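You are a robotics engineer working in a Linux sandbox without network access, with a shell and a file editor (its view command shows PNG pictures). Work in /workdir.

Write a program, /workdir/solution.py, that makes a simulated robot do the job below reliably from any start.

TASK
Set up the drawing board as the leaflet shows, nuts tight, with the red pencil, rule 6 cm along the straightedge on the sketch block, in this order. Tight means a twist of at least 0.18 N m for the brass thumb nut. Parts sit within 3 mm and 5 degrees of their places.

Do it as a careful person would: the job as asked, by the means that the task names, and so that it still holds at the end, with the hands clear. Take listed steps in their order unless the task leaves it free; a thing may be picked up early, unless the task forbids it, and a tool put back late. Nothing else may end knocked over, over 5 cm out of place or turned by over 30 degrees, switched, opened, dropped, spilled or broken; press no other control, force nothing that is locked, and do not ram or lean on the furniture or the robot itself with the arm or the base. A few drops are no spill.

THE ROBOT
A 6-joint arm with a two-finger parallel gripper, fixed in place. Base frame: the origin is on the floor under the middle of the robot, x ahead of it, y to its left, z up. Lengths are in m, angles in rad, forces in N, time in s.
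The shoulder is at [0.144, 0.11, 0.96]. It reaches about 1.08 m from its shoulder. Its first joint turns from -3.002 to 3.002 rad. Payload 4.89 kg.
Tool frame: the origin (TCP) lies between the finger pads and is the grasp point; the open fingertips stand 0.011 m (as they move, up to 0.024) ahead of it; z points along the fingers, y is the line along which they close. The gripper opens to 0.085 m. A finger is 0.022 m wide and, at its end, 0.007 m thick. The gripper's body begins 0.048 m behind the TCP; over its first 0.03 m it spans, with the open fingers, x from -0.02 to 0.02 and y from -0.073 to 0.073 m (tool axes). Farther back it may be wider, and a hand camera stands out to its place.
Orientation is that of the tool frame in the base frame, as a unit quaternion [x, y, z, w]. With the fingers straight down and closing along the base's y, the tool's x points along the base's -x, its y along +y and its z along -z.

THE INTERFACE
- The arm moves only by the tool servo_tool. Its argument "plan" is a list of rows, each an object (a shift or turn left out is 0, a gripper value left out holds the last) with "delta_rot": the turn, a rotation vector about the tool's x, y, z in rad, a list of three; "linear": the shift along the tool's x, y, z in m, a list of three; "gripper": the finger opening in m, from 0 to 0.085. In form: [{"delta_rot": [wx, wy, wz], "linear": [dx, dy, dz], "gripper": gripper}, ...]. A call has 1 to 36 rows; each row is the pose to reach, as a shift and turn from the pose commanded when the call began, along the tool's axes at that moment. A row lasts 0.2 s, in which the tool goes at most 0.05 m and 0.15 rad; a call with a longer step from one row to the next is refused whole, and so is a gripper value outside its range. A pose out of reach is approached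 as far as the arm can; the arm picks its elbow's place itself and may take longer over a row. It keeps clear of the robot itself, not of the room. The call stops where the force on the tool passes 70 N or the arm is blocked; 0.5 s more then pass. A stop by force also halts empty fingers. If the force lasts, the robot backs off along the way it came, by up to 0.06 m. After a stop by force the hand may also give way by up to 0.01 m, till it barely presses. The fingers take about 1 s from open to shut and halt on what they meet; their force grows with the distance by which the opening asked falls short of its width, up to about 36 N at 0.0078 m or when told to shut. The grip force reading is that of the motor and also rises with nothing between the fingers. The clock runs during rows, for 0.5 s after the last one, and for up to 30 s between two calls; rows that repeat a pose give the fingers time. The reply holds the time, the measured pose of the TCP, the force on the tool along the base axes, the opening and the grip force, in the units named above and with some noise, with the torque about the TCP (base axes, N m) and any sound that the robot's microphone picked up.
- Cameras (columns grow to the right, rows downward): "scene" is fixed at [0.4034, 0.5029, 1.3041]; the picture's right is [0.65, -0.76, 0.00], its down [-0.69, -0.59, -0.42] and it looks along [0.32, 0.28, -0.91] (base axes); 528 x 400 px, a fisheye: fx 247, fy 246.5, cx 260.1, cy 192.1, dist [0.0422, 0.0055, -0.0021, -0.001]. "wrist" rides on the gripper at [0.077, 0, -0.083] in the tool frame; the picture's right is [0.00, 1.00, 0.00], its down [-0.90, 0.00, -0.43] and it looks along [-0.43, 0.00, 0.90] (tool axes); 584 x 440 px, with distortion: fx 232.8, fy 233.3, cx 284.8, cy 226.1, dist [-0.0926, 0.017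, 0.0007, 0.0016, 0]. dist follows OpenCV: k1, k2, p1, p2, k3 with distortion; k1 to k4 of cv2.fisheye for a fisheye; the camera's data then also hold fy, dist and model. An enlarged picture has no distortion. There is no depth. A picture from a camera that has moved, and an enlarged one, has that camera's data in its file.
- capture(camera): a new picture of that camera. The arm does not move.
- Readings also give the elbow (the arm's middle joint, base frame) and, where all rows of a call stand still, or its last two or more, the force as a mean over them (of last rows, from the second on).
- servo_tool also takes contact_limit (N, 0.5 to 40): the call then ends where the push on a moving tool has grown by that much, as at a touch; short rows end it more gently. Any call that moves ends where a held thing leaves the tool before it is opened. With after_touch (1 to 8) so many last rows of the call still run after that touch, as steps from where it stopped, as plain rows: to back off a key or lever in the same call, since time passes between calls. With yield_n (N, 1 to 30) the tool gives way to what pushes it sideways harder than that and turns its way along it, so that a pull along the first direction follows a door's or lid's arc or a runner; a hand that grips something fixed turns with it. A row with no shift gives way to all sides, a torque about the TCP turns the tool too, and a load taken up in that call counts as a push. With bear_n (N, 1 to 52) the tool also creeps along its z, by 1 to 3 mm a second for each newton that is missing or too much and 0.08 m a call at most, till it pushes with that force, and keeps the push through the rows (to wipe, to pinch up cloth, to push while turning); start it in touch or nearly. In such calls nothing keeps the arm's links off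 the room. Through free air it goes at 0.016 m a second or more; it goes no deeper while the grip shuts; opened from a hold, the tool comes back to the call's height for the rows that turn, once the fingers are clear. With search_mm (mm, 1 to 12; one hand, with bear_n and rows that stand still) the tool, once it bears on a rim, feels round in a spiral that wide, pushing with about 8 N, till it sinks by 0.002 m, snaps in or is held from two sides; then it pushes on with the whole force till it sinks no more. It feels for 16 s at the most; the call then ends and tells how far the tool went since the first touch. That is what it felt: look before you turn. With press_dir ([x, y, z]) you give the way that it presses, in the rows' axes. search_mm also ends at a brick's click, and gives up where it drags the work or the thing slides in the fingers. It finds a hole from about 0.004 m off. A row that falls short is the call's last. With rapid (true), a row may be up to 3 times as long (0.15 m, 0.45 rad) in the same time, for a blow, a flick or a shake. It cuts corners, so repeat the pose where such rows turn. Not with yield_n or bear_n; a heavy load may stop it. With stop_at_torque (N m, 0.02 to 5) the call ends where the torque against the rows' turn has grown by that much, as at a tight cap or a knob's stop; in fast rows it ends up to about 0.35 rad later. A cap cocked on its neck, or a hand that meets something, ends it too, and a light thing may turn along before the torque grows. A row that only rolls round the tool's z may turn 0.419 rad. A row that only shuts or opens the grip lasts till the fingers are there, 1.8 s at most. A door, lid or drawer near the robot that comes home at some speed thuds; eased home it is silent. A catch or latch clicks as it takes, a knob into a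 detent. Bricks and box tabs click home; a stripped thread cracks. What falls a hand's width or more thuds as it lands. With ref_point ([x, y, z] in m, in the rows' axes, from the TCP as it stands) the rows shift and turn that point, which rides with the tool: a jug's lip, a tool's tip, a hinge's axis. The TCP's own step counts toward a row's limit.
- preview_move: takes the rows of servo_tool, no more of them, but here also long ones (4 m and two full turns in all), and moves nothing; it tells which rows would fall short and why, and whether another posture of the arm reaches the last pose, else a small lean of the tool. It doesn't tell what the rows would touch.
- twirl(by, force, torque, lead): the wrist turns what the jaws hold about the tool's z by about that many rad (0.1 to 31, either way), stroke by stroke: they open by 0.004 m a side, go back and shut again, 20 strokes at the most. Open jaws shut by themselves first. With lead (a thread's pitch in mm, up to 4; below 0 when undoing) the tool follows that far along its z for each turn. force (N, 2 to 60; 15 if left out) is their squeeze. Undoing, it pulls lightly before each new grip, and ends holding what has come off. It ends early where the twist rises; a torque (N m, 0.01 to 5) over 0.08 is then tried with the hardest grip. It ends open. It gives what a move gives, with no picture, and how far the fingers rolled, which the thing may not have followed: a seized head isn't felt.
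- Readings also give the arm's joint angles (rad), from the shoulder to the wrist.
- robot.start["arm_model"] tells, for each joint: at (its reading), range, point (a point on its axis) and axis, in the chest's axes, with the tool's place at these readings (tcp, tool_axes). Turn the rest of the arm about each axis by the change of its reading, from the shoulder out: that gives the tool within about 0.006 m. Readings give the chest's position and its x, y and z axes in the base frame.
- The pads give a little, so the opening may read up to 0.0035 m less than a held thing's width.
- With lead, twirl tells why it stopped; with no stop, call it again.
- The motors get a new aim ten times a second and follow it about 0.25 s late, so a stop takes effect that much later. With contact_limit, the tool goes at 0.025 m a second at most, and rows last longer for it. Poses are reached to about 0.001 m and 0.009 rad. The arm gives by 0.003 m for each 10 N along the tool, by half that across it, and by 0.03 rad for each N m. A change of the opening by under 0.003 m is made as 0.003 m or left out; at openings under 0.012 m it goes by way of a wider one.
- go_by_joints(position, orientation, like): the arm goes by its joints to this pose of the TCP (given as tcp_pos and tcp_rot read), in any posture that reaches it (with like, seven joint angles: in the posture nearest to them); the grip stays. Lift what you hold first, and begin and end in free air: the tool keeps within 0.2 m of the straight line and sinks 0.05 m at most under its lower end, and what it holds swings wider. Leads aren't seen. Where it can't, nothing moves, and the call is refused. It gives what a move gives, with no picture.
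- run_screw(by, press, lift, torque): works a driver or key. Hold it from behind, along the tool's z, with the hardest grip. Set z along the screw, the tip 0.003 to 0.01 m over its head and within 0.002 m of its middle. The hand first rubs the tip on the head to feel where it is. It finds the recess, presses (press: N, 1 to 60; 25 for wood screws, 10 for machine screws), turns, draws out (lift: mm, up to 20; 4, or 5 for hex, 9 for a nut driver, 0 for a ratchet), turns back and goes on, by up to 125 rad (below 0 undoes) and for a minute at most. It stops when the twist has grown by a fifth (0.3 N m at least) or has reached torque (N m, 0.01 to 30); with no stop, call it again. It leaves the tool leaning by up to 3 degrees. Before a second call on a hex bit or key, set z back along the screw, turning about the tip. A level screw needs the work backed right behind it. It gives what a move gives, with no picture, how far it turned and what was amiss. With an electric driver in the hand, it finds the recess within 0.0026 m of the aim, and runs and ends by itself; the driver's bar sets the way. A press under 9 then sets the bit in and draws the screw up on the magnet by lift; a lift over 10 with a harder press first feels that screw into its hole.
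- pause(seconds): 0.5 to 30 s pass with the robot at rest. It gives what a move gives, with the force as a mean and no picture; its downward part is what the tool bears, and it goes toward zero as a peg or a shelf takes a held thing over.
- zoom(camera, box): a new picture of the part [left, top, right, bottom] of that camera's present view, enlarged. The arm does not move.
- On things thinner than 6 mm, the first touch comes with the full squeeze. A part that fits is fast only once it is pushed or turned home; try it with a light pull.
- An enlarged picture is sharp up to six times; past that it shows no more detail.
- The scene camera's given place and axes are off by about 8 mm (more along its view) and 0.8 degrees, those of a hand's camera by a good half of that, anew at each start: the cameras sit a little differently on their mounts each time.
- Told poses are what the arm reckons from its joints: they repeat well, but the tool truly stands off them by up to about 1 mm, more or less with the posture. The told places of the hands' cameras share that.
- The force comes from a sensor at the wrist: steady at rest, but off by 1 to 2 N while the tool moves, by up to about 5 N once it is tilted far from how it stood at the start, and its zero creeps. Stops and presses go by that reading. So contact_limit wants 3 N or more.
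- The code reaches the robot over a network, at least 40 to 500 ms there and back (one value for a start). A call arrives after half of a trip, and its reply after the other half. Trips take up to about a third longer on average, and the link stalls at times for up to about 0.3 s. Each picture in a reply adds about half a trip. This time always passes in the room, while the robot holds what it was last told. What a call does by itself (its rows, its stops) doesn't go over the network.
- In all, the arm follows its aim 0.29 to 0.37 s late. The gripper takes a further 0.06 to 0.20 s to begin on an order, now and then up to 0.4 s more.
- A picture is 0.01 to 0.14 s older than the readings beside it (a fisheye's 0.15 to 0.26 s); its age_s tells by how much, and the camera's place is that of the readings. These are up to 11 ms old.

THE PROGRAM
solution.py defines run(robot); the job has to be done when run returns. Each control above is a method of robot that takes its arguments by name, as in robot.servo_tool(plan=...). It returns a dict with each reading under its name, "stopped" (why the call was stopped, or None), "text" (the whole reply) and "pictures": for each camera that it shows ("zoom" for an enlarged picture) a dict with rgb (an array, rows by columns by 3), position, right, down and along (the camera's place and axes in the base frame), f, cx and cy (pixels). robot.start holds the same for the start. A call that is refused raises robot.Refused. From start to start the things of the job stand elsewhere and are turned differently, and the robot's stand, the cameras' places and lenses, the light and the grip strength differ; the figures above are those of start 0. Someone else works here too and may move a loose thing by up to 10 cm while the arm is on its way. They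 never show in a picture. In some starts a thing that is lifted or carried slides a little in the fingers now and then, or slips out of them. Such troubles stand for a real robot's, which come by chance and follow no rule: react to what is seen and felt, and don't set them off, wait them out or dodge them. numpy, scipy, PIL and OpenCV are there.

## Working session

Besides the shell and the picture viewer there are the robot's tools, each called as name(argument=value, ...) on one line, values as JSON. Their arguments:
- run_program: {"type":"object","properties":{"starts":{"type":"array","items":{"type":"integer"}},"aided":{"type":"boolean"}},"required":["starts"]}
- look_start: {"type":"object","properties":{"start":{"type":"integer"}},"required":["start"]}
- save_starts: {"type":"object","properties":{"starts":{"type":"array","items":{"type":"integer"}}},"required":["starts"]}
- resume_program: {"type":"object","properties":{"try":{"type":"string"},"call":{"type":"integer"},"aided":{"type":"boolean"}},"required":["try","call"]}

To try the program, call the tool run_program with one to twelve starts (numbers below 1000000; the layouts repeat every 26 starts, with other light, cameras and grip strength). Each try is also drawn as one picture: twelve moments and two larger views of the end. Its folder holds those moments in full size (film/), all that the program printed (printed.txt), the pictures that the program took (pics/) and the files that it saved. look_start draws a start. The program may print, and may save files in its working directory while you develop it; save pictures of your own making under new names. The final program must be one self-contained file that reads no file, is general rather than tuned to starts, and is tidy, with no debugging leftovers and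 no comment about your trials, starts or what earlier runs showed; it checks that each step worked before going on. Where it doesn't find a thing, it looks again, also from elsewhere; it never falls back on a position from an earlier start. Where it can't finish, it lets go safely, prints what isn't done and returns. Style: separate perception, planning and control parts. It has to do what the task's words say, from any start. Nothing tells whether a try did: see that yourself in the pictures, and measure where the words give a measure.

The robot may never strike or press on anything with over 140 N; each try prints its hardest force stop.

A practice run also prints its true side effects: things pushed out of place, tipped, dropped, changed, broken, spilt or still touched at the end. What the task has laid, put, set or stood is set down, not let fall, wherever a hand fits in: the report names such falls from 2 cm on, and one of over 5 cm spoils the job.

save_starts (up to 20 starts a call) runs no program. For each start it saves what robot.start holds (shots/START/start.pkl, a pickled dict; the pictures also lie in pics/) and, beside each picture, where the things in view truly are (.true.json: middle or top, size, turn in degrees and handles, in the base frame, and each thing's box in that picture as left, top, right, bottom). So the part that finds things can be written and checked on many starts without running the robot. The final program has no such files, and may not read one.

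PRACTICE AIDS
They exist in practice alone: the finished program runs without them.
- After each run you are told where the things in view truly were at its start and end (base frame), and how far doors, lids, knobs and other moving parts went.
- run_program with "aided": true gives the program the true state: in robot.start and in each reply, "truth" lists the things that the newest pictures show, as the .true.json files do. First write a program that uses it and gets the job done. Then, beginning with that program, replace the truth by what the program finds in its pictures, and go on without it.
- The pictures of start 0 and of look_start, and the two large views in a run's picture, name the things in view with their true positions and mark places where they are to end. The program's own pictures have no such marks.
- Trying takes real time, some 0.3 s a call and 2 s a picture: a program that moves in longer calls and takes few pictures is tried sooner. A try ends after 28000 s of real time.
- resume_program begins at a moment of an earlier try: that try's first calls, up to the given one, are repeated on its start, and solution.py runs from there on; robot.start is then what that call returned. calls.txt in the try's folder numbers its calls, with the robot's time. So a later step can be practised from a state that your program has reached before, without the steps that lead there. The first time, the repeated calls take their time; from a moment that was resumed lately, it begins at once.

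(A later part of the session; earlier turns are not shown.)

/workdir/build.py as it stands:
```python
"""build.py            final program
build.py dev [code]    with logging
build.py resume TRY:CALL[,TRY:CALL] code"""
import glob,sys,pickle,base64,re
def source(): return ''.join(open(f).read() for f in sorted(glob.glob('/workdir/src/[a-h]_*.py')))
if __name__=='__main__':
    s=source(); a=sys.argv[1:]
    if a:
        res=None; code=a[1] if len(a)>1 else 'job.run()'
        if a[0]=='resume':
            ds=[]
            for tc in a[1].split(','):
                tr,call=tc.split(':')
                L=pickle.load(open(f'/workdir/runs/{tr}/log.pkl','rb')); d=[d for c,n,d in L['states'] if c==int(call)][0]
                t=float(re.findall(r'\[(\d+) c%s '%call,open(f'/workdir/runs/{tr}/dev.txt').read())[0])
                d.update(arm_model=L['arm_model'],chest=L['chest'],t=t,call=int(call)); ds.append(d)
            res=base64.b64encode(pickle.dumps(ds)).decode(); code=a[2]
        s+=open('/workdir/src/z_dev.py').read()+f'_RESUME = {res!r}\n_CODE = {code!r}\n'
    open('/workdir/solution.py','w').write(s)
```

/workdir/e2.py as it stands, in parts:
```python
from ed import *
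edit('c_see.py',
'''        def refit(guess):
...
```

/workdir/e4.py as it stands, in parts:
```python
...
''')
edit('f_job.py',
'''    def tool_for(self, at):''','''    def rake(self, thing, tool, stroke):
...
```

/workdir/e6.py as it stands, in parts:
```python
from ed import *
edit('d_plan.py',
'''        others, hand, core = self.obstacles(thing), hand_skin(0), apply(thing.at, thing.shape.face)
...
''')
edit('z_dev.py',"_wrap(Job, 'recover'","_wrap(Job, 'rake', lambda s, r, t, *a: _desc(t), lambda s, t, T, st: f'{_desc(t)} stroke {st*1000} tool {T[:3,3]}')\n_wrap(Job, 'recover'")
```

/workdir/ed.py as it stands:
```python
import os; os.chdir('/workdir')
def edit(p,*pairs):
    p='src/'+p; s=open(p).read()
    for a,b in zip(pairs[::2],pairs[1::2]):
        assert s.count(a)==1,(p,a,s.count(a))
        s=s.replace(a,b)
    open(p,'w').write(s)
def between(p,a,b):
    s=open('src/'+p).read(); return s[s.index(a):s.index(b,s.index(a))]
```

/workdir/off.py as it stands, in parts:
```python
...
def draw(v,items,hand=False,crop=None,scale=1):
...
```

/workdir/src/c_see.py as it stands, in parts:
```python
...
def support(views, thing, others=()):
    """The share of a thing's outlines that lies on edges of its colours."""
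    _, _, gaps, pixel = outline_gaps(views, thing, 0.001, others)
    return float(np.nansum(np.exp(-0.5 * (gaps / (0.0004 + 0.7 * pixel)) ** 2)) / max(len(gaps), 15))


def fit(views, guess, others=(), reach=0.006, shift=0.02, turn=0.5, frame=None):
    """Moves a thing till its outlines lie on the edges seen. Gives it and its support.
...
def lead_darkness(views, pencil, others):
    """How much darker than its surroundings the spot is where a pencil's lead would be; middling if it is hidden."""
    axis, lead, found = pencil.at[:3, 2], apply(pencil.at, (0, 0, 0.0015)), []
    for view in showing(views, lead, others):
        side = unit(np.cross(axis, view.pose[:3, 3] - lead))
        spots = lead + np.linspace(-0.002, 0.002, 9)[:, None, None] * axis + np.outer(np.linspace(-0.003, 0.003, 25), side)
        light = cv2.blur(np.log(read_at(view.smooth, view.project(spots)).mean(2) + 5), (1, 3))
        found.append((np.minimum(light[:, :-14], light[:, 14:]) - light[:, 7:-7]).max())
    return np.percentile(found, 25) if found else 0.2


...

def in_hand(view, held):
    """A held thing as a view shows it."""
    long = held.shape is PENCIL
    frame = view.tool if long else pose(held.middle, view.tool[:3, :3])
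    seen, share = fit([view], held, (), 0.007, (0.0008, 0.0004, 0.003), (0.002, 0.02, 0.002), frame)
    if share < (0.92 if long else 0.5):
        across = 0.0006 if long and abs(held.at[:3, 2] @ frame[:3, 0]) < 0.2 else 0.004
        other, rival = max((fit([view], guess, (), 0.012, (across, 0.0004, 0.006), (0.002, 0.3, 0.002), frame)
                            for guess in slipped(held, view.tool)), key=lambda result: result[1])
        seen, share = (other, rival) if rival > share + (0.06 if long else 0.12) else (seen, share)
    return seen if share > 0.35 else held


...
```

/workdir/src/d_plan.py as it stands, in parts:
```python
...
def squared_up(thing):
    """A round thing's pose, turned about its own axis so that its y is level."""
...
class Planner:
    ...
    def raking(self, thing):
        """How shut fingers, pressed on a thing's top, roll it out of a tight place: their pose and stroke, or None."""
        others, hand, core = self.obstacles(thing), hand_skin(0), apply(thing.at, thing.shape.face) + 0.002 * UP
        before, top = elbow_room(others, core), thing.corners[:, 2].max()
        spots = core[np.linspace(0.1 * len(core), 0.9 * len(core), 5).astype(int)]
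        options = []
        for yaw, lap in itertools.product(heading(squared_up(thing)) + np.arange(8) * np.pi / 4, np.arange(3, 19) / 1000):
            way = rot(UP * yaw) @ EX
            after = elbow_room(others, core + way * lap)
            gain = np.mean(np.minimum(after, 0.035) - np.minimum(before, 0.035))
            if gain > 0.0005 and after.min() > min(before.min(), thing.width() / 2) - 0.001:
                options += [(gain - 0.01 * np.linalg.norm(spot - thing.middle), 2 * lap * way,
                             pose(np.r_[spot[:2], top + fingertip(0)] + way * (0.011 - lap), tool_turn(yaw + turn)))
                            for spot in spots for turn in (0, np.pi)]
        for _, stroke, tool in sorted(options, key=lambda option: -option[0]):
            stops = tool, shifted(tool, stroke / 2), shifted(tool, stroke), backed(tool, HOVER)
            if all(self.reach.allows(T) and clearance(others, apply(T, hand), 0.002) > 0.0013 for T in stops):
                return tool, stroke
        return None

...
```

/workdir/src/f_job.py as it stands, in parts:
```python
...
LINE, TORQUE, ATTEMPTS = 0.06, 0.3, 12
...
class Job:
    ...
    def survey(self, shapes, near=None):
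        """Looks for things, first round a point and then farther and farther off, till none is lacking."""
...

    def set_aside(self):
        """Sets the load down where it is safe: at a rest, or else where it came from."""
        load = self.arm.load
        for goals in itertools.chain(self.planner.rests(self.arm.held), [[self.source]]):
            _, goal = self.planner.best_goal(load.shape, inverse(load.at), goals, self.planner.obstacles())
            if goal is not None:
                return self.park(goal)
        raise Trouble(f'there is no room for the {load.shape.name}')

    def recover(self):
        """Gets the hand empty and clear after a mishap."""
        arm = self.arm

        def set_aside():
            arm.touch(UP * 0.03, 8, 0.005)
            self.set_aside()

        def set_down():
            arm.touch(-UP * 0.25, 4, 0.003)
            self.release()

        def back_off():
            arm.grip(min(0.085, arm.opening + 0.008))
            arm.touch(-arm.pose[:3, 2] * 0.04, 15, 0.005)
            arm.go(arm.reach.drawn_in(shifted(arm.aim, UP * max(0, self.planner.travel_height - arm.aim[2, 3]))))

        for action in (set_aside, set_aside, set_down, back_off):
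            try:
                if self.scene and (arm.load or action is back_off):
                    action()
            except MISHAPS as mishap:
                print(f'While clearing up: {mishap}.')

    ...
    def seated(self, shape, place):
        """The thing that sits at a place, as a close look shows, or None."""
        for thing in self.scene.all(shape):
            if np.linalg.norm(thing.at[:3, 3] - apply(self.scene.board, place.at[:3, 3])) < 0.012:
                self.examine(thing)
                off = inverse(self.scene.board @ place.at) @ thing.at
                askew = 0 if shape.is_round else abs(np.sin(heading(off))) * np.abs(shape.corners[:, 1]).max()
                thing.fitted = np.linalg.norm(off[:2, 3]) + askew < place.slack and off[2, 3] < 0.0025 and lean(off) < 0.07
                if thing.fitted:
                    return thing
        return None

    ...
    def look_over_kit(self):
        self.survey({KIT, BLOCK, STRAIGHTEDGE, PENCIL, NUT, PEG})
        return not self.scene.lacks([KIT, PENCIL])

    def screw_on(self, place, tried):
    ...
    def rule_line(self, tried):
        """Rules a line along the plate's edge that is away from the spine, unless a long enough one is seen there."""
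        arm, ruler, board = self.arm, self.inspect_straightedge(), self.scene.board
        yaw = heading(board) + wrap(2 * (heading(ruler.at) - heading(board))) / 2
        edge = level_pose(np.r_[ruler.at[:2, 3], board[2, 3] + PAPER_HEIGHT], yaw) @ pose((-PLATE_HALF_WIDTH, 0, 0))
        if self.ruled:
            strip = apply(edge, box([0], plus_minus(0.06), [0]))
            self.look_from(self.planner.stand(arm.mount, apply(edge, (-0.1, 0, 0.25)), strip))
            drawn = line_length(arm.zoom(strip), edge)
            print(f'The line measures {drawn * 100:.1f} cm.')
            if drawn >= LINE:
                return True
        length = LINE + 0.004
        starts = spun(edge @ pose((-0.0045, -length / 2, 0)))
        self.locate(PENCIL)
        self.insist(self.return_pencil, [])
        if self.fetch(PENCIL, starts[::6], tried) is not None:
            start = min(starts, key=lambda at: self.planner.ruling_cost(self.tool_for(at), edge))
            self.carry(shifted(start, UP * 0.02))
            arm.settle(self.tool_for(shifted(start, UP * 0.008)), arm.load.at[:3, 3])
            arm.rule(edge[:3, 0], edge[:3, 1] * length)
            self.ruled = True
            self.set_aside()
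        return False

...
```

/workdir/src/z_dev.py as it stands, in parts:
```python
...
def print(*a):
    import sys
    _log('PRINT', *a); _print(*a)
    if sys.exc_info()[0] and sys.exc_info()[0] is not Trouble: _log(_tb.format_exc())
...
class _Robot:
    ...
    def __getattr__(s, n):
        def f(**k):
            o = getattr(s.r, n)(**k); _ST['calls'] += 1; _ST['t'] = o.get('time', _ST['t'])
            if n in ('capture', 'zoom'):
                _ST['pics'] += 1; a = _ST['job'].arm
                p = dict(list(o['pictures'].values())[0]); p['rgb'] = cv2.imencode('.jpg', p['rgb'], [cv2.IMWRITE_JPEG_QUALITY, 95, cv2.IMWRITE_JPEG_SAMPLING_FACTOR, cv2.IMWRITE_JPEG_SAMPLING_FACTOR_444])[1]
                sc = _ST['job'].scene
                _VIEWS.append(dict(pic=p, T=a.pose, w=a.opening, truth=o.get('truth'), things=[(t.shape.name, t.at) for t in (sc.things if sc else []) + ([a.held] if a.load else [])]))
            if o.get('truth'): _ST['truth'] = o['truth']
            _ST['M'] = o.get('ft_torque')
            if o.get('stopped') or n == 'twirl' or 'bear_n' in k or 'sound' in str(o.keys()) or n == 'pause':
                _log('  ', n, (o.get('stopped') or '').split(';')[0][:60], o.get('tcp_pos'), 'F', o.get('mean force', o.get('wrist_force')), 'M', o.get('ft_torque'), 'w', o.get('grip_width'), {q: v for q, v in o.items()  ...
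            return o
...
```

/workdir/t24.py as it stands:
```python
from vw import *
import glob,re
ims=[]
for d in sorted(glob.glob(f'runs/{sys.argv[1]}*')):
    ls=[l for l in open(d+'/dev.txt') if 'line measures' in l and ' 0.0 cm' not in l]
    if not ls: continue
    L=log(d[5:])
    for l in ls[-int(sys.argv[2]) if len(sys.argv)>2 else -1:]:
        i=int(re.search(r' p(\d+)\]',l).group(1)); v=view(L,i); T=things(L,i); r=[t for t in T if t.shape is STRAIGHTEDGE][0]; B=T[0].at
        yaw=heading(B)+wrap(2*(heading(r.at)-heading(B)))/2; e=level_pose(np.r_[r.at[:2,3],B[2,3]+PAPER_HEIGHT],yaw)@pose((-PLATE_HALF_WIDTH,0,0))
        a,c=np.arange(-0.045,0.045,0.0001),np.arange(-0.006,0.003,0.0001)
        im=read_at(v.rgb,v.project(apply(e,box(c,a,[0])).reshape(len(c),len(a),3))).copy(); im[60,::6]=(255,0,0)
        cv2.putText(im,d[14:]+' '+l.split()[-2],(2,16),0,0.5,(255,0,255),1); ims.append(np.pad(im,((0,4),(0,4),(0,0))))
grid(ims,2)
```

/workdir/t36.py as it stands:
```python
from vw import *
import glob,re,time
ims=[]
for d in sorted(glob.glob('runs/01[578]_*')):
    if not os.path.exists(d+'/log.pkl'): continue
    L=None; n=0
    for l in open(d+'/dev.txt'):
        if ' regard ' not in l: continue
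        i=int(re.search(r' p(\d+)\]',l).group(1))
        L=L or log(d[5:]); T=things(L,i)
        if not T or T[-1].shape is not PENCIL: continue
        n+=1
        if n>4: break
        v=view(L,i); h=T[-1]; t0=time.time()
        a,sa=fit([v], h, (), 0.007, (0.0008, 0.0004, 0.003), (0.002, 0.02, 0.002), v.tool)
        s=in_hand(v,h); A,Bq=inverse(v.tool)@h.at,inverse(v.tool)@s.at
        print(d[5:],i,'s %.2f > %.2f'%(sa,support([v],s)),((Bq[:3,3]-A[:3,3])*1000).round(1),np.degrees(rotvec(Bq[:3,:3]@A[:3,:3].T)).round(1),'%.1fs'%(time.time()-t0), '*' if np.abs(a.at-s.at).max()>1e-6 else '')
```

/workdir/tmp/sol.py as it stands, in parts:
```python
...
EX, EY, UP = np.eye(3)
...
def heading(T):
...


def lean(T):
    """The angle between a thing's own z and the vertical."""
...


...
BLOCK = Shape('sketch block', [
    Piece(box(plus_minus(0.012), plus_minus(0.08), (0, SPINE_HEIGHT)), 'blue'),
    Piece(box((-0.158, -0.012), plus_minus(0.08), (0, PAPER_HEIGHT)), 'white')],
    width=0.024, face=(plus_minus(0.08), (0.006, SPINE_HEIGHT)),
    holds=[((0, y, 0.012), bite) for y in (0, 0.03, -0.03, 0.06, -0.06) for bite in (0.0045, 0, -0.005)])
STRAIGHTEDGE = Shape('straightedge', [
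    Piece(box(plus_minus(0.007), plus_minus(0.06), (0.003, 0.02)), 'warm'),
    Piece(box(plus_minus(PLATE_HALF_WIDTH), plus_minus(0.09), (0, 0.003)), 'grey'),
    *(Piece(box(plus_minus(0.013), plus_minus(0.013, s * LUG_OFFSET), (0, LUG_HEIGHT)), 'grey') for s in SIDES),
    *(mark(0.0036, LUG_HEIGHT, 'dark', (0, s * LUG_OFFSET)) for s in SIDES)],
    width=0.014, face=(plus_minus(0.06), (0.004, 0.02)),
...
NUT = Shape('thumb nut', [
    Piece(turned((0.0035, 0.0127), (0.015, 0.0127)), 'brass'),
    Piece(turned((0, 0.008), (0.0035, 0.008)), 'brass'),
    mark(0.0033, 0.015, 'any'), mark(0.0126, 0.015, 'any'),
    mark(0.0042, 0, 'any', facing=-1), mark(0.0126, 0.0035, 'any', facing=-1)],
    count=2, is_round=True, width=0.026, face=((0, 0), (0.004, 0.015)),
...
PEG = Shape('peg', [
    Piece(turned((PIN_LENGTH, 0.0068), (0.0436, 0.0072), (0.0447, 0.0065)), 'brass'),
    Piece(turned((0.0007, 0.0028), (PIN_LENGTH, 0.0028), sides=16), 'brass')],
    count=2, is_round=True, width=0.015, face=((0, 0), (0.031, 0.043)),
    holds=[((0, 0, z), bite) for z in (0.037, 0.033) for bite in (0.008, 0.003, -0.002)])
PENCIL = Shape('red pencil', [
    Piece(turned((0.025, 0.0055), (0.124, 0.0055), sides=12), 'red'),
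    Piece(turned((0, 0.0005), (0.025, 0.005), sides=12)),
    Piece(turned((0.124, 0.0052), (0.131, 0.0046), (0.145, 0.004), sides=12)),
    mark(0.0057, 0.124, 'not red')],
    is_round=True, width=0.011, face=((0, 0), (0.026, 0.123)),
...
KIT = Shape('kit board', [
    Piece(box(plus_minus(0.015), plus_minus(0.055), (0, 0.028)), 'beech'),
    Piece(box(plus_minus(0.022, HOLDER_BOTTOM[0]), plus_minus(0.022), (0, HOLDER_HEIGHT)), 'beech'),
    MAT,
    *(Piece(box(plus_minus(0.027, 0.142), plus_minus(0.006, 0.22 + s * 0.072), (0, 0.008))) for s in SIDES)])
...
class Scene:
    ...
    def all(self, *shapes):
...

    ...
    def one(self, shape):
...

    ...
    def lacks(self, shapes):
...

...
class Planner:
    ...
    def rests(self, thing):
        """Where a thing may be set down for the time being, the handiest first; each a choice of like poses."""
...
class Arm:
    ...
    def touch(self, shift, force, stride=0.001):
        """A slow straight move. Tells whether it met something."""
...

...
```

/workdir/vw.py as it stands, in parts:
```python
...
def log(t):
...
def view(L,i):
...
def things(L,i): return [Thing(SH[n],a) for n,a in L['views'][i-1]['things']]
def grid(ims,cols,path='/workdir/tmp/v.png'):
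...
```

View /workdir/tmp/v.png

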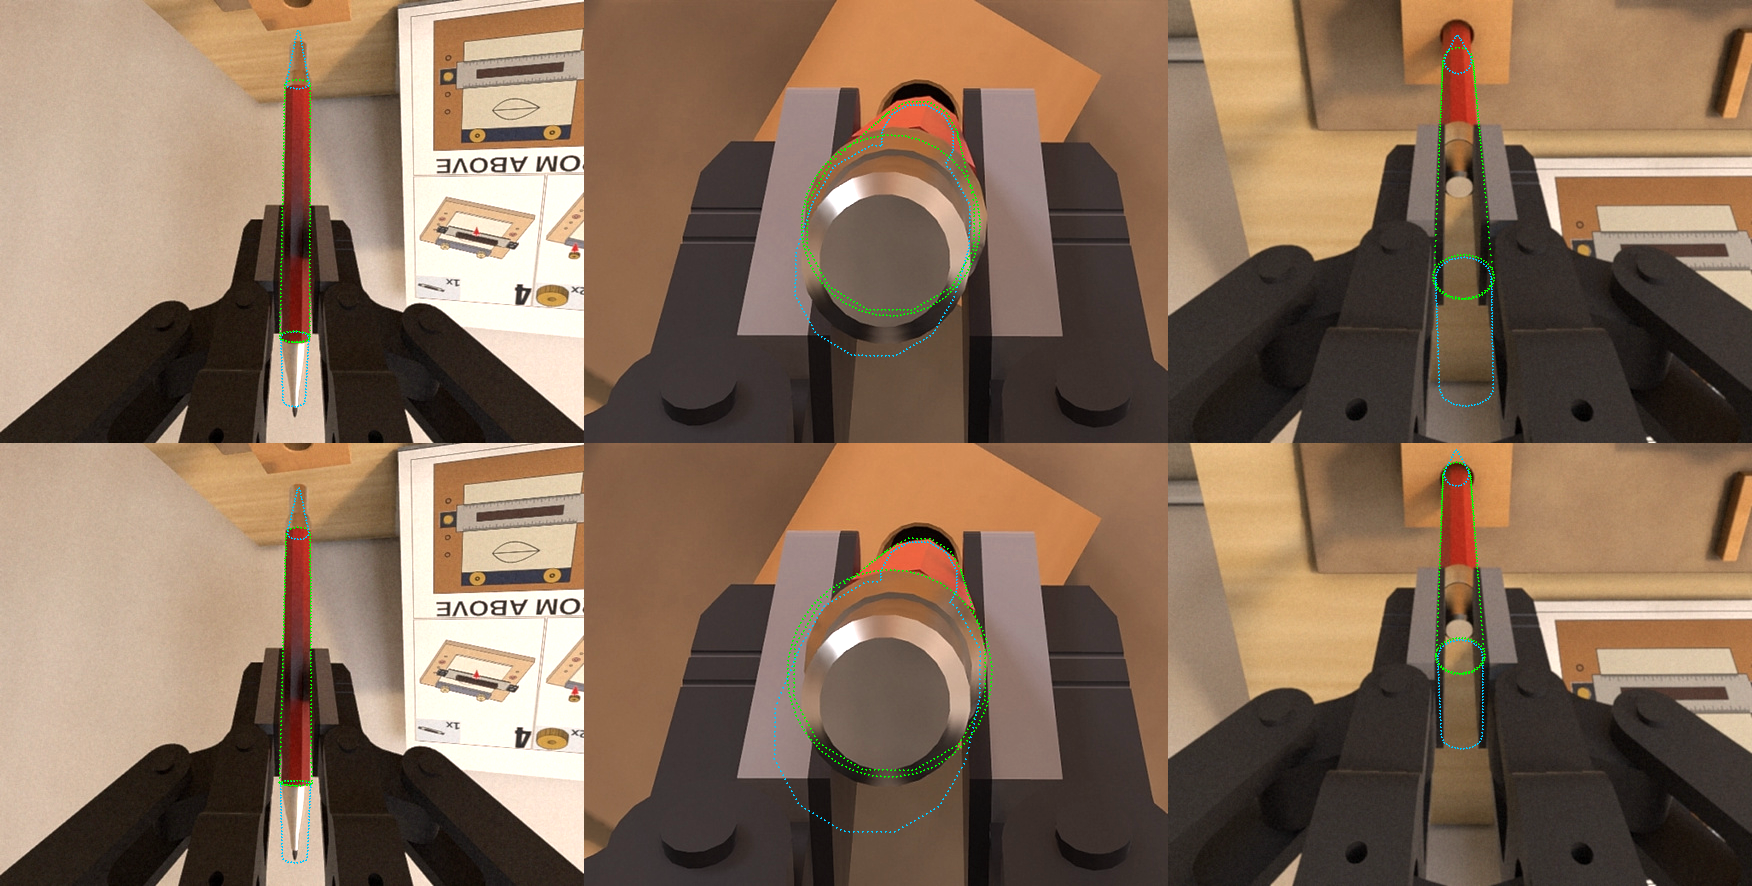

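```bash
cd /workdir && python3 - <<'E'
from ed import *
edit('c_see.py',"def in_hand(view, held):","def in_hand(view, held, others):",
"fit([view], held, (), 0.007","fit([view], held, others, 0.007",
"fit([view], guess, (), 0.012, (across","fit([view], guess, others, 0.012, (across")
edit('f_job.py',"in_hand(view, held)","in_hand(view, held, self.scene.things)")
E
sed -i 's/in_hand(v,h)/in_hand(v,h,T[:-1])/; s/support(\[v\],s)/support([v],s,T[:-1])/' t36.py; python3 t36.py | awk '/\*/ || /start30/'
cat > t38.py <<'E'
from vw import *
import glob,re,time
# non-pencil regards: effect of passing the scene as occluders
out=[]
for d in sorted(glob.glob('runs/01[78]_*')):
    if not os.path.exists(d+'/log.pkl'): continue
    L=None
    for l in open(d+'/dev.txt'):
        if ' regard ' not in l: continue
        i=int(re.search(r' p(\d+)\]',l).group(1))
        L=L or log(d[5:]); T=things(L,i)
        if not T or T[-1].shape is PENCIL: continue
        v=view(L,i); h=T[-1]; a=in_hand(v,h,()); b=in_hand(v,h,T[:-1])
        e=np.abs(a.corners-b.corners).max()*1000
        out.append(e)
        if e>0.3: print(d[5:],i,h.shape.name,round(e,2),round(support([v],a),2),round(support([v],b,T[:-1]),2))
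print(len(out),np.percentile(out,[50,90,100]))
E
python3 t38.py
```

```text
017_start27 272 s 0.86 > 0.94 [-8.2  0.3 10.8] [ -0. -11.   0.] 0.7s *
017_start27 274 s 0.87 > 0.95 [21.1  0.2 19.2] [-0.  -1.6  0. ] 0.7s *
017_start29 344 s 0.80 > 0.91 [-0.5 -0.1 -1.1] [ 0.   2.9 -0. ] 0.9s *
017_start36 299 s 0.79 > 0.92 [ 6.6  0.3 -9.3] [-0.  0.  0.] 1.0s *
017_start36 343 s 0.84 > 0.93 [-0.3  0.2 -3.9] [-0.  -1.7 -0. ] 0.8s *
018_start30 239 s 0.95 > 0.95 [0.5 0.1 0.6] [0.  0.2 0. ] 0.2s 
018_start30 240 s 0.93 > 0.93 [ 0.3  0.4 -0.7] [-0.   0.2  0. ] 0.1s 
018_start30 241 s 0.77 > 0.94 [-2.  -0.3 48. ] [ 0.  -0.8  0. ] 1.2s *
018_start30 242 s 0.80 > 0.97 [-0.7  0.1 45.3] [-0.  -0.3  0. ] 0.6s *
018_start37 232 s 0.81 > 0.98 [13.6  0.2 -3.4] [-0.   8.1  0. ] 0.8s *
018_start37 233 s 0.81 > 0.97 [12.8  0.2  2.2] [-0.   7.2  0. ] 0.7s *
018_start37 234 s 0.82 > 0.97 [12.7  0.1  2.2] [-0.   7.1  0. ] 0.7s *
017_start29 189 peg 1.94 0.84 0.67
017_start29 191 peg 2.95 0.87 0.67
80 [0.     0.     2.9546]
```

```bash
cd /workdir && cat > t37.py <<'E'
from vw import *
a=[];b=[]
for t,i in (('017_start29',188),('017_start29',189),('017_start29',191)):
    L=log(t); v=view(L,i); T=things(L,i); h=T[-1]
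    a.append(draw(v,[in_hand(v,h,())])); b.append(draw(v,[in_hand(v,h,T[:-1])]))
grid(a+b,3)
E
python3 t37.py; grep -n " p18[5-9]\]\| p19[0-3]\]" runs/017_start29/dev.txt | cut -c1-200 | head -30
```

```text
174:[930 c485 p185] touch = False [0.629  0.3067 0.7843]
175:[933 c487 p185] take = peg [-111.8  -10.3    5.3] lean 87.3 yaw -27.3 s0.95 w 0.0148 load [10.3987 -0.     52.4648]
176:[945 c490 p186] regard s0.82 shift [-0.1956  0.2017  1.9047] turn [ 0.  -0.1 -0. ]
177:[945 c491 p187] track_board = True [0.6964 0.3398 0.7593] yaw -0.01 s0.75
178:[945 c492 p188] sight_lug = off [ 0.2589 -0.1069 -0.    ] s0.81
179:[950 c495 p188]    servo_tool stopped in row 10: the force on the tool changed by as much  [0.6816, 0.4331, 0.8266] F [-0.8, -0.9, 0.9] M [0.06, -0.02, 0.05] w 0.0144 {}
180:[950 c495 p188] touch = True peg [  1.  102.7  15.1] lean 0.2 yaw 29.8
181:[950 c496 p189] regard s0.84 shift [-0.3124  0.0689  0.0582] turn [ 0.  -0.1 -0. ]
182:[954 c499 p189]    servo_tool stopped in row 7: the force on the tool changed by as much a [0.6819, 0.4345, 0.8267] F [-0.8, -1.4, 0.3] M [0.14, -0.09, 0.08] w 0.0144 {}
183:[954 c499 p189] touch = True peg [  1.6 104.1  15.3] lean 0.4 yaw 30.3
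184:[954 c500 p190] regard s0.85 shift [-0.3009 -0.0336  0.7161] turn [ 0.  -0.2 -0. ]
185:[961 c505 p190]    servo_tool stopped in row 7: the force on the tool changed by as much a [0.6808, 0.4339, 0.8258] F [-0.5, -1.1, 0.3] M [0.02, -0.01, 0.04] w 0.0144 {}
186:[961 c505 p190] touch = True peg [  0.4 103.8  13.7] lean 0.2 yaw 29.8
187:[961 c506 p191] regard s0.86 shift [-0.4634  0.0323 -0.0152] turn [ 0.  -0.3 -0. ]
188:[968 c510 p191] touch = False peg [ -0.7 103.3   8.1] lean 0.3 yaw 29.8
189:[974 c514 p191]    servo_tool stopped in row 13: the force on the tool changed by as much  [0.6804, 0.433, 0.8111] F [-0.4, -0.6, 0.3] M [0.02, 0.01, 0.06] w 0.0144 {}
190:[974 c514 p191] touch = True peg [  0.3 103.2  -0.7] lean 0.3 yaw 29.9
191:[992 c515 p191]    servo_tool  [0.6812, 0.4347, 0.8001] F [-0.55, -0.49, 5.67] M [-0.02, -0.12, 0.0] w 0.0148 {}
192:[996 c517 p191] touch = False [0.6685 0.4279 0.8224]
193:[997 c518 p191] fit_part = False
194:[997 c518 p191] push_in_peg = False
195:[997 c518 p191] push_in_peg > 
```

View /workdir/tmp/v.png

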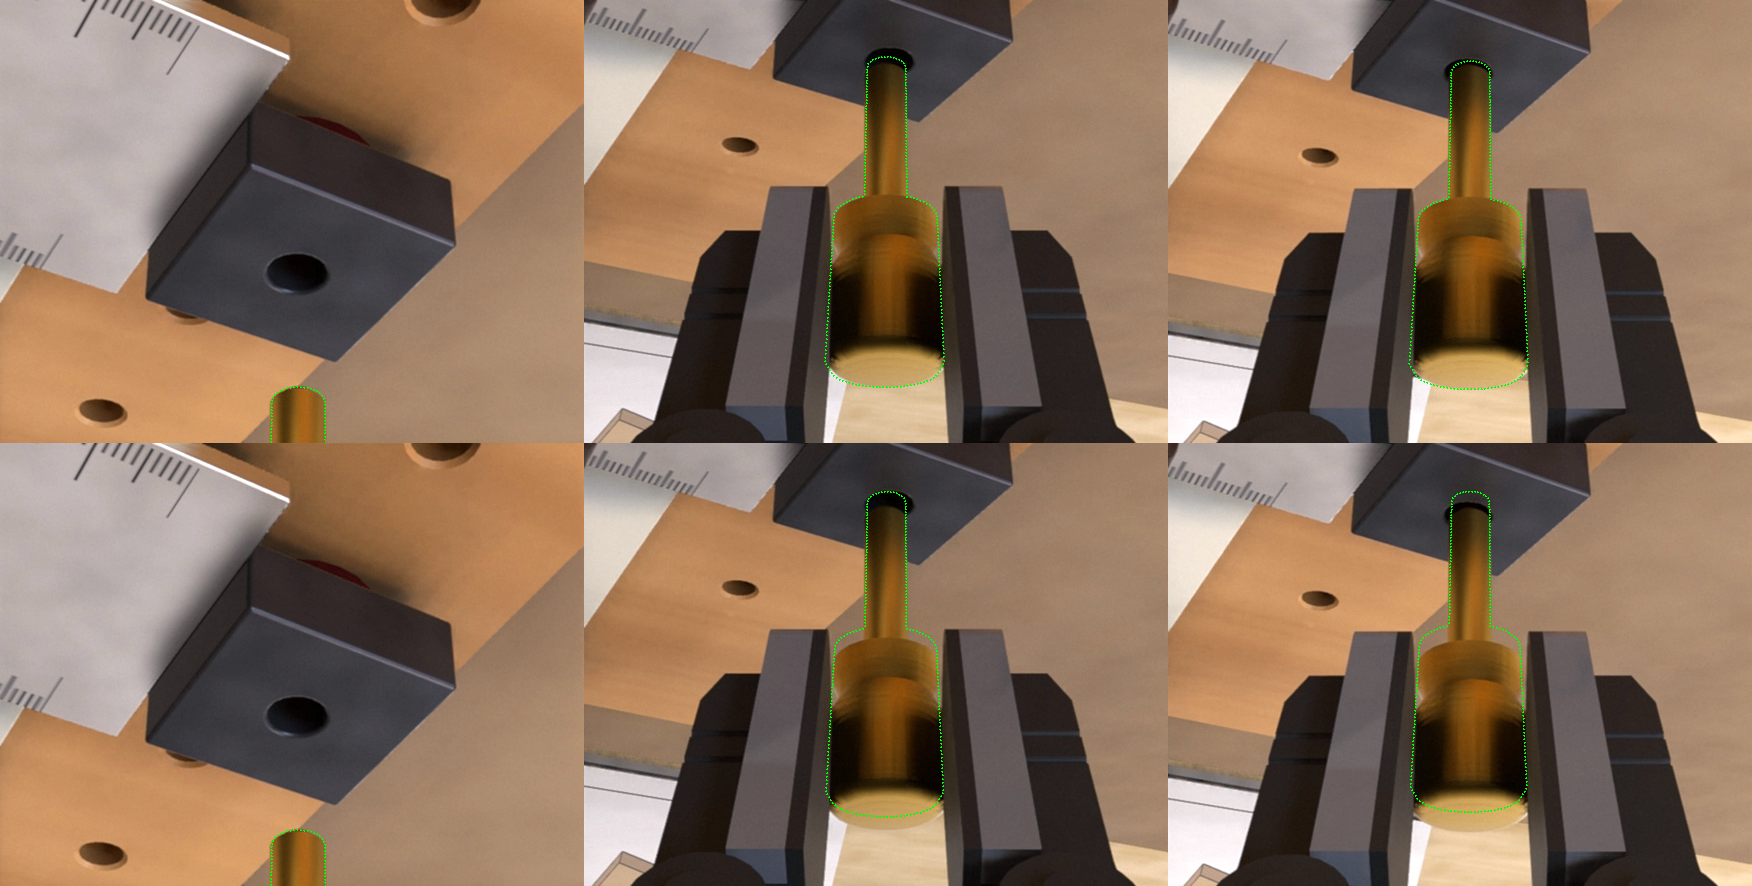

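```bash
cd /workdir && python3 - <<'E'
from ed import *
edit('f_job.py',"in_hand(view, held, self.scene.things)","in_hand(view, held, self.scene.all(KIT))",
"""        self.survey({KIT, BLOCK, STRAIGHTEDGE, PENCIL, NUT, PEG})
        return not self.scene.lacks([KIT, PENCIL])
""",
"""        self.survey({KIT, BLOCK, STRAIGHTEDGE, PENCIL, NUT, PEG})
        return self.scene.one(KIT) and self.scene.one(PENCIL)
""",
"""    def set_aside(self):
        \"\"\"Sets the load down where it is safe: at a rest, or else where it came from.\"\"\"
        load = self.arm.load
        for goals in itertools.chain(self.planner.rests(self.arm.held), [[self.source]]):
""",
"""    def set_aside(self, skip=0):
        \"\"\"Sets the load down where it is safe: at a rest, passing over the first few, or else where it came from.\"\"\"
        load = self.arm.load
        for goals in itertools.chain(itertools.islice(self.planner.rests(self.arm.held), skip, None), [[self.source]]):
""",
"""        def set_aside():
            arm.touch(UP * 0.03, 8, 0.005)
            self.set_aside()
""",
"""        def set_aside(skip=0):
            arm.touch(UP * 0.03, 8, 0.005)
            self.set_aside(skip)
""",
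"(set_aside, set_aside, set_down, back_off)","(set_aside, lambda: set_aside(1), set_down, back_off)")
edit('z_dev.py',"            o = getattr(s.r, n)(**k);","            if _ST['t'] > 3300: raise SystemError('time cap')\n            o = getattr(s.r, n)(**k);")
E
cat t20.py | head -40; python3 st.py 018_start37 018_start28 015_start4 015_start10
```

```text
from vw import *
def setup(tr,call):
    L=log(tr); d=[d for c,n,d in L['states'] if c==call][-1]
    reach=Reach({'arm_model':L['arm_model'],'chest position':L['chest']}); sc=Scene(d['things'][0][1]); sc.things=[Thing(SH[n],a) for n,a,_ in d['things']]
    for t,(_,_,f) in zip(sc.things,d['things']): t.fitted=f
    return sc,Planner(reach,sc)
def solve(sc,pl,th,goals,n=6):
    out=[]
    for _ in range(n):
        t0=time.time(); p=pl.transfer(th,pl.stages(th,goals))
        if not p:
            r=pl.raking(th); out.append(f'NONE {time.time()-t0:.0f}s' if not r else f'rake {(r[1][:2]*1000).round()} {time.time()-t0:.0f}s')
            if not r: break
            th.at=shifted(th.at,r[1]/2); continue
        fin=any(p.goal is g for g in goals); tip=fingertip(th.shape.width)
        x,_,z=apply(inverse(p.grasp),th.shape.face).T; under=np.sum((np.abs(x)<0.0105)&(z>-0.013)&(z<tip-0.0005))
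        out.append(f"{np.degrees(slope(squared_up(th)@p.grasp)):.0f}>{np.degrees(slope(p.goal@p.grasp)):.0f} u{under} {'GOAL' if fin else 'rest l%.0f'%np.degrees(lean(p.goal))} {time.time()-t0:.0f}s")
        if fin: break
        th.at=p.goal
    return ' | '.join(out)
if __name__=='__main__':
    sc,pl=setup('015_start1',695)
    for t in sc.things: print(t.shape.name,t.fitted,(inverse(sc.board)@t.at)[:3,3],np.degrees(lean(t.at)))
    peg=sc.loose(PEG)[0]
    print(solve(sc,pl,peg,spun(sc.board@PEG_PLACES[1].at)))
018_start37 [(43, 'fit_part'), (77, 'fit_part'), (87, 'screw_on'), (87, 'fit_part'), (123, 'screw_on'), (123, 'fit_part'), (172, 'screw_on'), (172, 'fit_part'), (208, 'screw_on'), (208, 'fit_part'), (264, 'screw_on'), (264, 'fit_part'), (292, 'fit_part'), (330, 'fit_part'), (343, 'push_in_peg'), (343, 'fit_part'), (355, 'fit_part'), (394, 'push_in_peg'), (407, 'fit_part'), (416, 'push_in_peg'), (428, 'fit_part'), (469, 'push_in_peg'), (482, 'fit_part'), (491, 'rule_line'), (511, 'return_pencil'), (721, 'rule_line'), (745, 'return_pencil'), (773, 'rule_line'), (797, 'return_pencil'), (1058, 'rule_line'), (1082, 'return_pencil'), (1118, 'return_pencil'), (1388, 'rule_line'), (1412, 'return_pencil'), (1442, 'return_pencil'), (1488, 'return_pencil'), (1715, 'rule_line'), (1739, 'return_pencil'), (1911, 'rule_line'), (1935, 'return_pencil'), (2012, 'return_pencil'), (2051, 'return_pencil'), (2322, 'rule_line'), (2346, 'return_pencil'), (2499, 'rule_line'), (2523, 'return_pencil'), (2558, 'return_pencil'), (2830, 'rule_line'), (2854, 'return_pencil'), (2888, 'return_pencil'), (3074, 'rule_line'), (3098, 'return_pencil'), (3134, 'return_pencil'), (3204, 'rule_line'), (3228, 'return_pencil'), (3265, 'return_pencil'), (3302, 'return_pencil')]
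018_start28 [(34, 'fit_part'), (71, 'fit_part'), (81, 'screw_on'), (81, 'fit_part'), (117, 'screw_on'), (117, 'fit_part'), (170, 'screw_on'), (170, 'fit_part'), (205, 'screw_on'), (205, 'fit_part'), (258, 'fit_part'), (294, 'fit_part'), (307, 'push_in_peg'), (307, 'fit_part'), (319, 'fit_part'), (358, 'push_in_peg'), (371, 'fit_part'), (380, 'push_in_peg'), (392, 'fit_part'), (428, 'push_in_peg'), (441, 'fit_part'), (467, 'rule_line'), (487, 'return_pencil'), (551, 'rule_line'), (567, 'return_pencil')]
015_start4 [(91, 'fit_part'), (124, 'fit_part'), (134, 'screw_on'), (134, 'fit_part'), (178, 'screw_on'), (178, 'fit_part'), (227, 'screw_on'), (227, 'fit_part'), (260, 'screw_on'), (260, 'fit_part'), (309, 'fit_part'), (349, 'fit_part'), (362, 'push_in_peg'), (362, 'fit_part'), (374, 'fit_part'), (410, 'push_in_peg'), (423, 'fit_part'), (432, 'push_in_peg'), (444, 'fit_part'), (481, 'push_in_peg'), (494, 'fit_part'), (503, 'rule_line'), (565, 'rule_line'), (581, 'return_pencil')]
015_start10 [(34, 'fit_part'), (68, 'fit_part'), (78, 'screw_on'), (78, 'fit_part'), (113, 'screw_on'), (113, 'fit_part'), (166, 'screw_on'), (166, 'fit_part'), (221, 'screw_on'), (221, 'fit_part'), (272, 'fit_part'), (308, 'fit_part'), (321, 'push_in_peg'), (321, 'fit_part'), (333, 'fit_part'), (369, 'push_in_peg'), (382, 'fit_part'), (391, 'push_in_peg'), (403, 'fit_part'), (439, 'push_in_peg'), (452, 'fit_part'), (461, 'rule_line'), (523, 'rule_line'), (539, 'return_pencil')]
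```

```bash
cd /workdir && python3 build.py resume 018_start37:491 "job.insist(job.rule_line, []); job.insist(job.return_pencil, [])"
```

```text
(no output)
```

resume_program(try="018_start37", call=491)

```text
start 37: the program ran to its end; ended at 1596 s after 103 calls; force stops 0; side effects: none; picture: runs/021_start37/film.png
truly, at the start (base frame, m): sketch block middle [0.63, 0.495, 0.747], turned -90.0 degrees; steel straightedge middle [0.772, 0.24, 0.757], turned -90.0 degrees; brass peg middle [0.8, -0.044, 0.761], turned -61.0 degrees; brass thumb nut middle [0.583, -0.009, 0.746], turned 13.0 degrees; brass thumb nut middle [0.496, 0.025, 0.746], turned 171.0 degrees; red pencil middle [0.728, 0.02, 0.815], turned -90.0 degrees
truly, at the end (base frame, m): sketch block middle [0.626, 0.24, 0.767], turned -91.0 degrees; steel straightedge middle [0.595, 0.241, 0.774], turned -90.0 degrees; brass peg middle [0.594, 0.137, 0.771], turned -61.0 degrees; brass thumb nut middle [0.7, 0.294, 0.782], turned 10.0 degrees; brass thumb nut middle [0.699, 0.184, 0.782], turned 138.0 degrees; red pencil middle [0.731, 0.019, 0.815], turned -105.0 degrees; beech drawing board middle [0.615, 0.24, 0.762], turned -90.0 degrees; ruling kit board middle [0.65, 0.27, 0.762], turned -90.0 degrees; drawing board leaflet middle [0.931, 0.268, 0.863], turned -89.0 degrees
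The line measures 6.4 cm.
```

```bash
cd /workdir; grep -v "track_b" runs/021_start37/dev.txt | cut -c1-190 | sed -n 6,40p; python3 t24.py 021
```

```text
[1452 c522 p19] return_pencil = True
[1464 c531 p25] examine = red pencil [ 136.6 -218.6  -16.2] lean 2.5 yaw 10.6 s0.89
[1464 c531 p25] take > slope 2>0 open 0.025 yaw -0>-0 grasp [  0.    0.  107.2]
[1476 c536 p26] touch = False [0.7264 0.0166 0.8503]
[1480 c538 p26] take = red pencil [ 136.4 -218.6  -16.2] lean 2.5 yaw 0.1 s0.86 w 0.0108 load [  0.0292   0.     107.5314]
[1488 c540 p27] regard s0.46 shift [ 0.0942  0.1132 -0.4145] turn [-0.  0. -0.]
[1494 c542 p27]    servo_tool stopped in row 12: the force on the tool changed by as much  [0.5689, 0.2078, 0.8719] F [-0.6, 0.2, 0.0] M [-0.03, -0.07, 0.03] w 0.0108 {}
[1494 c542 p27] touch = True red pencil [-24.3 -31.6   5.5] lean 0.2 yaw -44.8
[1496 c544 p27]    pause  [0.5688, 0.2075, 0.8728] F [-0.24, 0.51, -0.65] M [-0.1, -0.03, 0.02] w 0.0108 {}
[1499 c546 p27]    pause  [0.5698, 0.2072, 0.8727] F [-0.15, 0.54, -0.89] M [-0.07, -0.03, 0.02] w 0.0108 {}
[1502 c548 p27]    pause  [0.5698, 0.2072, 0.8727] F [-0.1, 0.51, -0.85] M [-0.03, -0.03, 0.03] w 0.0108 {}
[1505 c550 p27]    pause  [0.571, 0.2076, 0.8725] F [-0.91, 0.29, -1.13] M [-0.06, -0.01, 0.02] w 0.0108 {}
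[1508 c552 p27]    pause  [0.571, 0.2076, 0.8725] F [-0.78, 0.33, -1.13] M [-0.07, -0.05, 0.01] w 0.0108 {}
[1510 c554 p27]    pause  [0.5715, 0.207, 0.8725] F [-1.67, 0.99, -1.15] M [-0.04, 0.03, 0.02] w 0.0108 {}
[1513 c555 p27]    servo_tool  [0.5723, 0.2074, 0.8718] F [-2.2, 0.26, 3.01] M [-0.06, 0.05, 0.03] w 0.0108 {}
[1521 c556 p27]    servo_tool  [0.5731, 0.2718, 0.8716] F [-0.75, -1.11, 3.34] M [-0.17, 0.04, 0.01] w 0.0108 {}
[1523 c557 p27] park > red pencil [ 136.3 -219.3  -16.2] lean 0.0 yaw -14.9
[1533 c560 p28] regard s0.54 shift [ 0.2245 -0.1789 -0.1371] turn [0.  0.1 0. ]
[1553 c566 p28]    servo_tool stopped in row 23: the force on the tool changed by as much  [0.7292, 0.0196, 0.8507] F [-0.8, 0.0, 1.0] M [0.0, -0.14, 0.03] w 0.0108 {}
[1553 c566 p28] touch = True red pencil [ 136.2 -219.6  -15.5] lean 0.1 yaw -14.9
[1557 c568 p28] touch = False [0.7292 0.0194 0.8801]
[1559 c569 p28] rule_line = False
[1559 c569 p28] rule_line > 
[1575 c582 p37] examine = straightedge [0.8 0.4 5. ] lean 0.0 yaw 179.9 s0.68
[1581 c585 p39] PRINT The line measures 6.4 cm.
[1581 c585 p39] rule_line = True
[1581 c585 p39] return_pencil > 
[1595 c594 p45] examine = red pencil [ 135.3 -219.   -16.2] lean 2.0 yaw -3.4 s0.85
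[1595 c594 p45] return_pencil = True
[1595 c594 p45] END real 251
```

View /workdir/tmp/v.png

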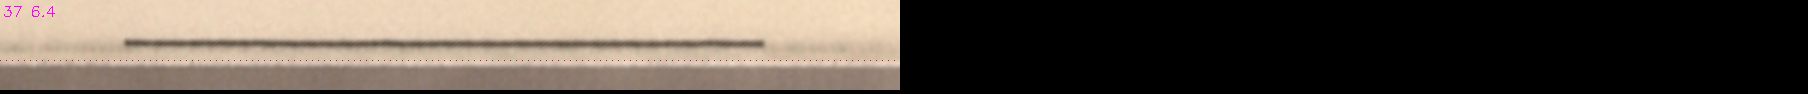

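```bash
cd /workdir && python3 - <<'E'
from ed import *
edit('f_job.py',"length = LINE + 0.004","length = LINE + 0.0028",
"""                thing.fitted = np.linalg.norm(off[:2, 3]) + askew < place.slack and off[2, 3] < 0.0025 and lean(off) < 0.07
""","""                aside = np.linalg.norm(off[:2, 3]) + askew
                thing.fitted = aside < place.slack and off[2, 3] < 0.0025 and lean(off) < 0.07
""")
edit('c_see.py',"""        spots = lead + np.linspace(-0.002, 0.002, 9)[:, None, None] * axis + np.outer(np.linspace(-0.003, 0.003, 25), side)
""","""        across = np.outer(np.linspace(-0.003, 0.003, 25), side)
        spots = lead + np.linspace(-0.002, 0.002, 9)[:, None, None] * axis + across
""")
edit('d_plan.py',"""        options = []
        for yaw, lap in itertools.product(heading(squared_up(thing)) + np.arange(8) * np.pi / 4, np.arange(3, 19) / 1000):
""","""        yaws, options = heading(squared_up(thing)) + np.arange(8) * np.pi / 4, []
        for yaw, lap in itertools.product(yaws, np.arange(3, 19) / 1000):
""")
E
awk 'length>120{print FILENAME": "FNR": "length}' src/[a-f]_*.py; python3 build.py dev; python3 -c "import solution"
```

```text
(no output)
```

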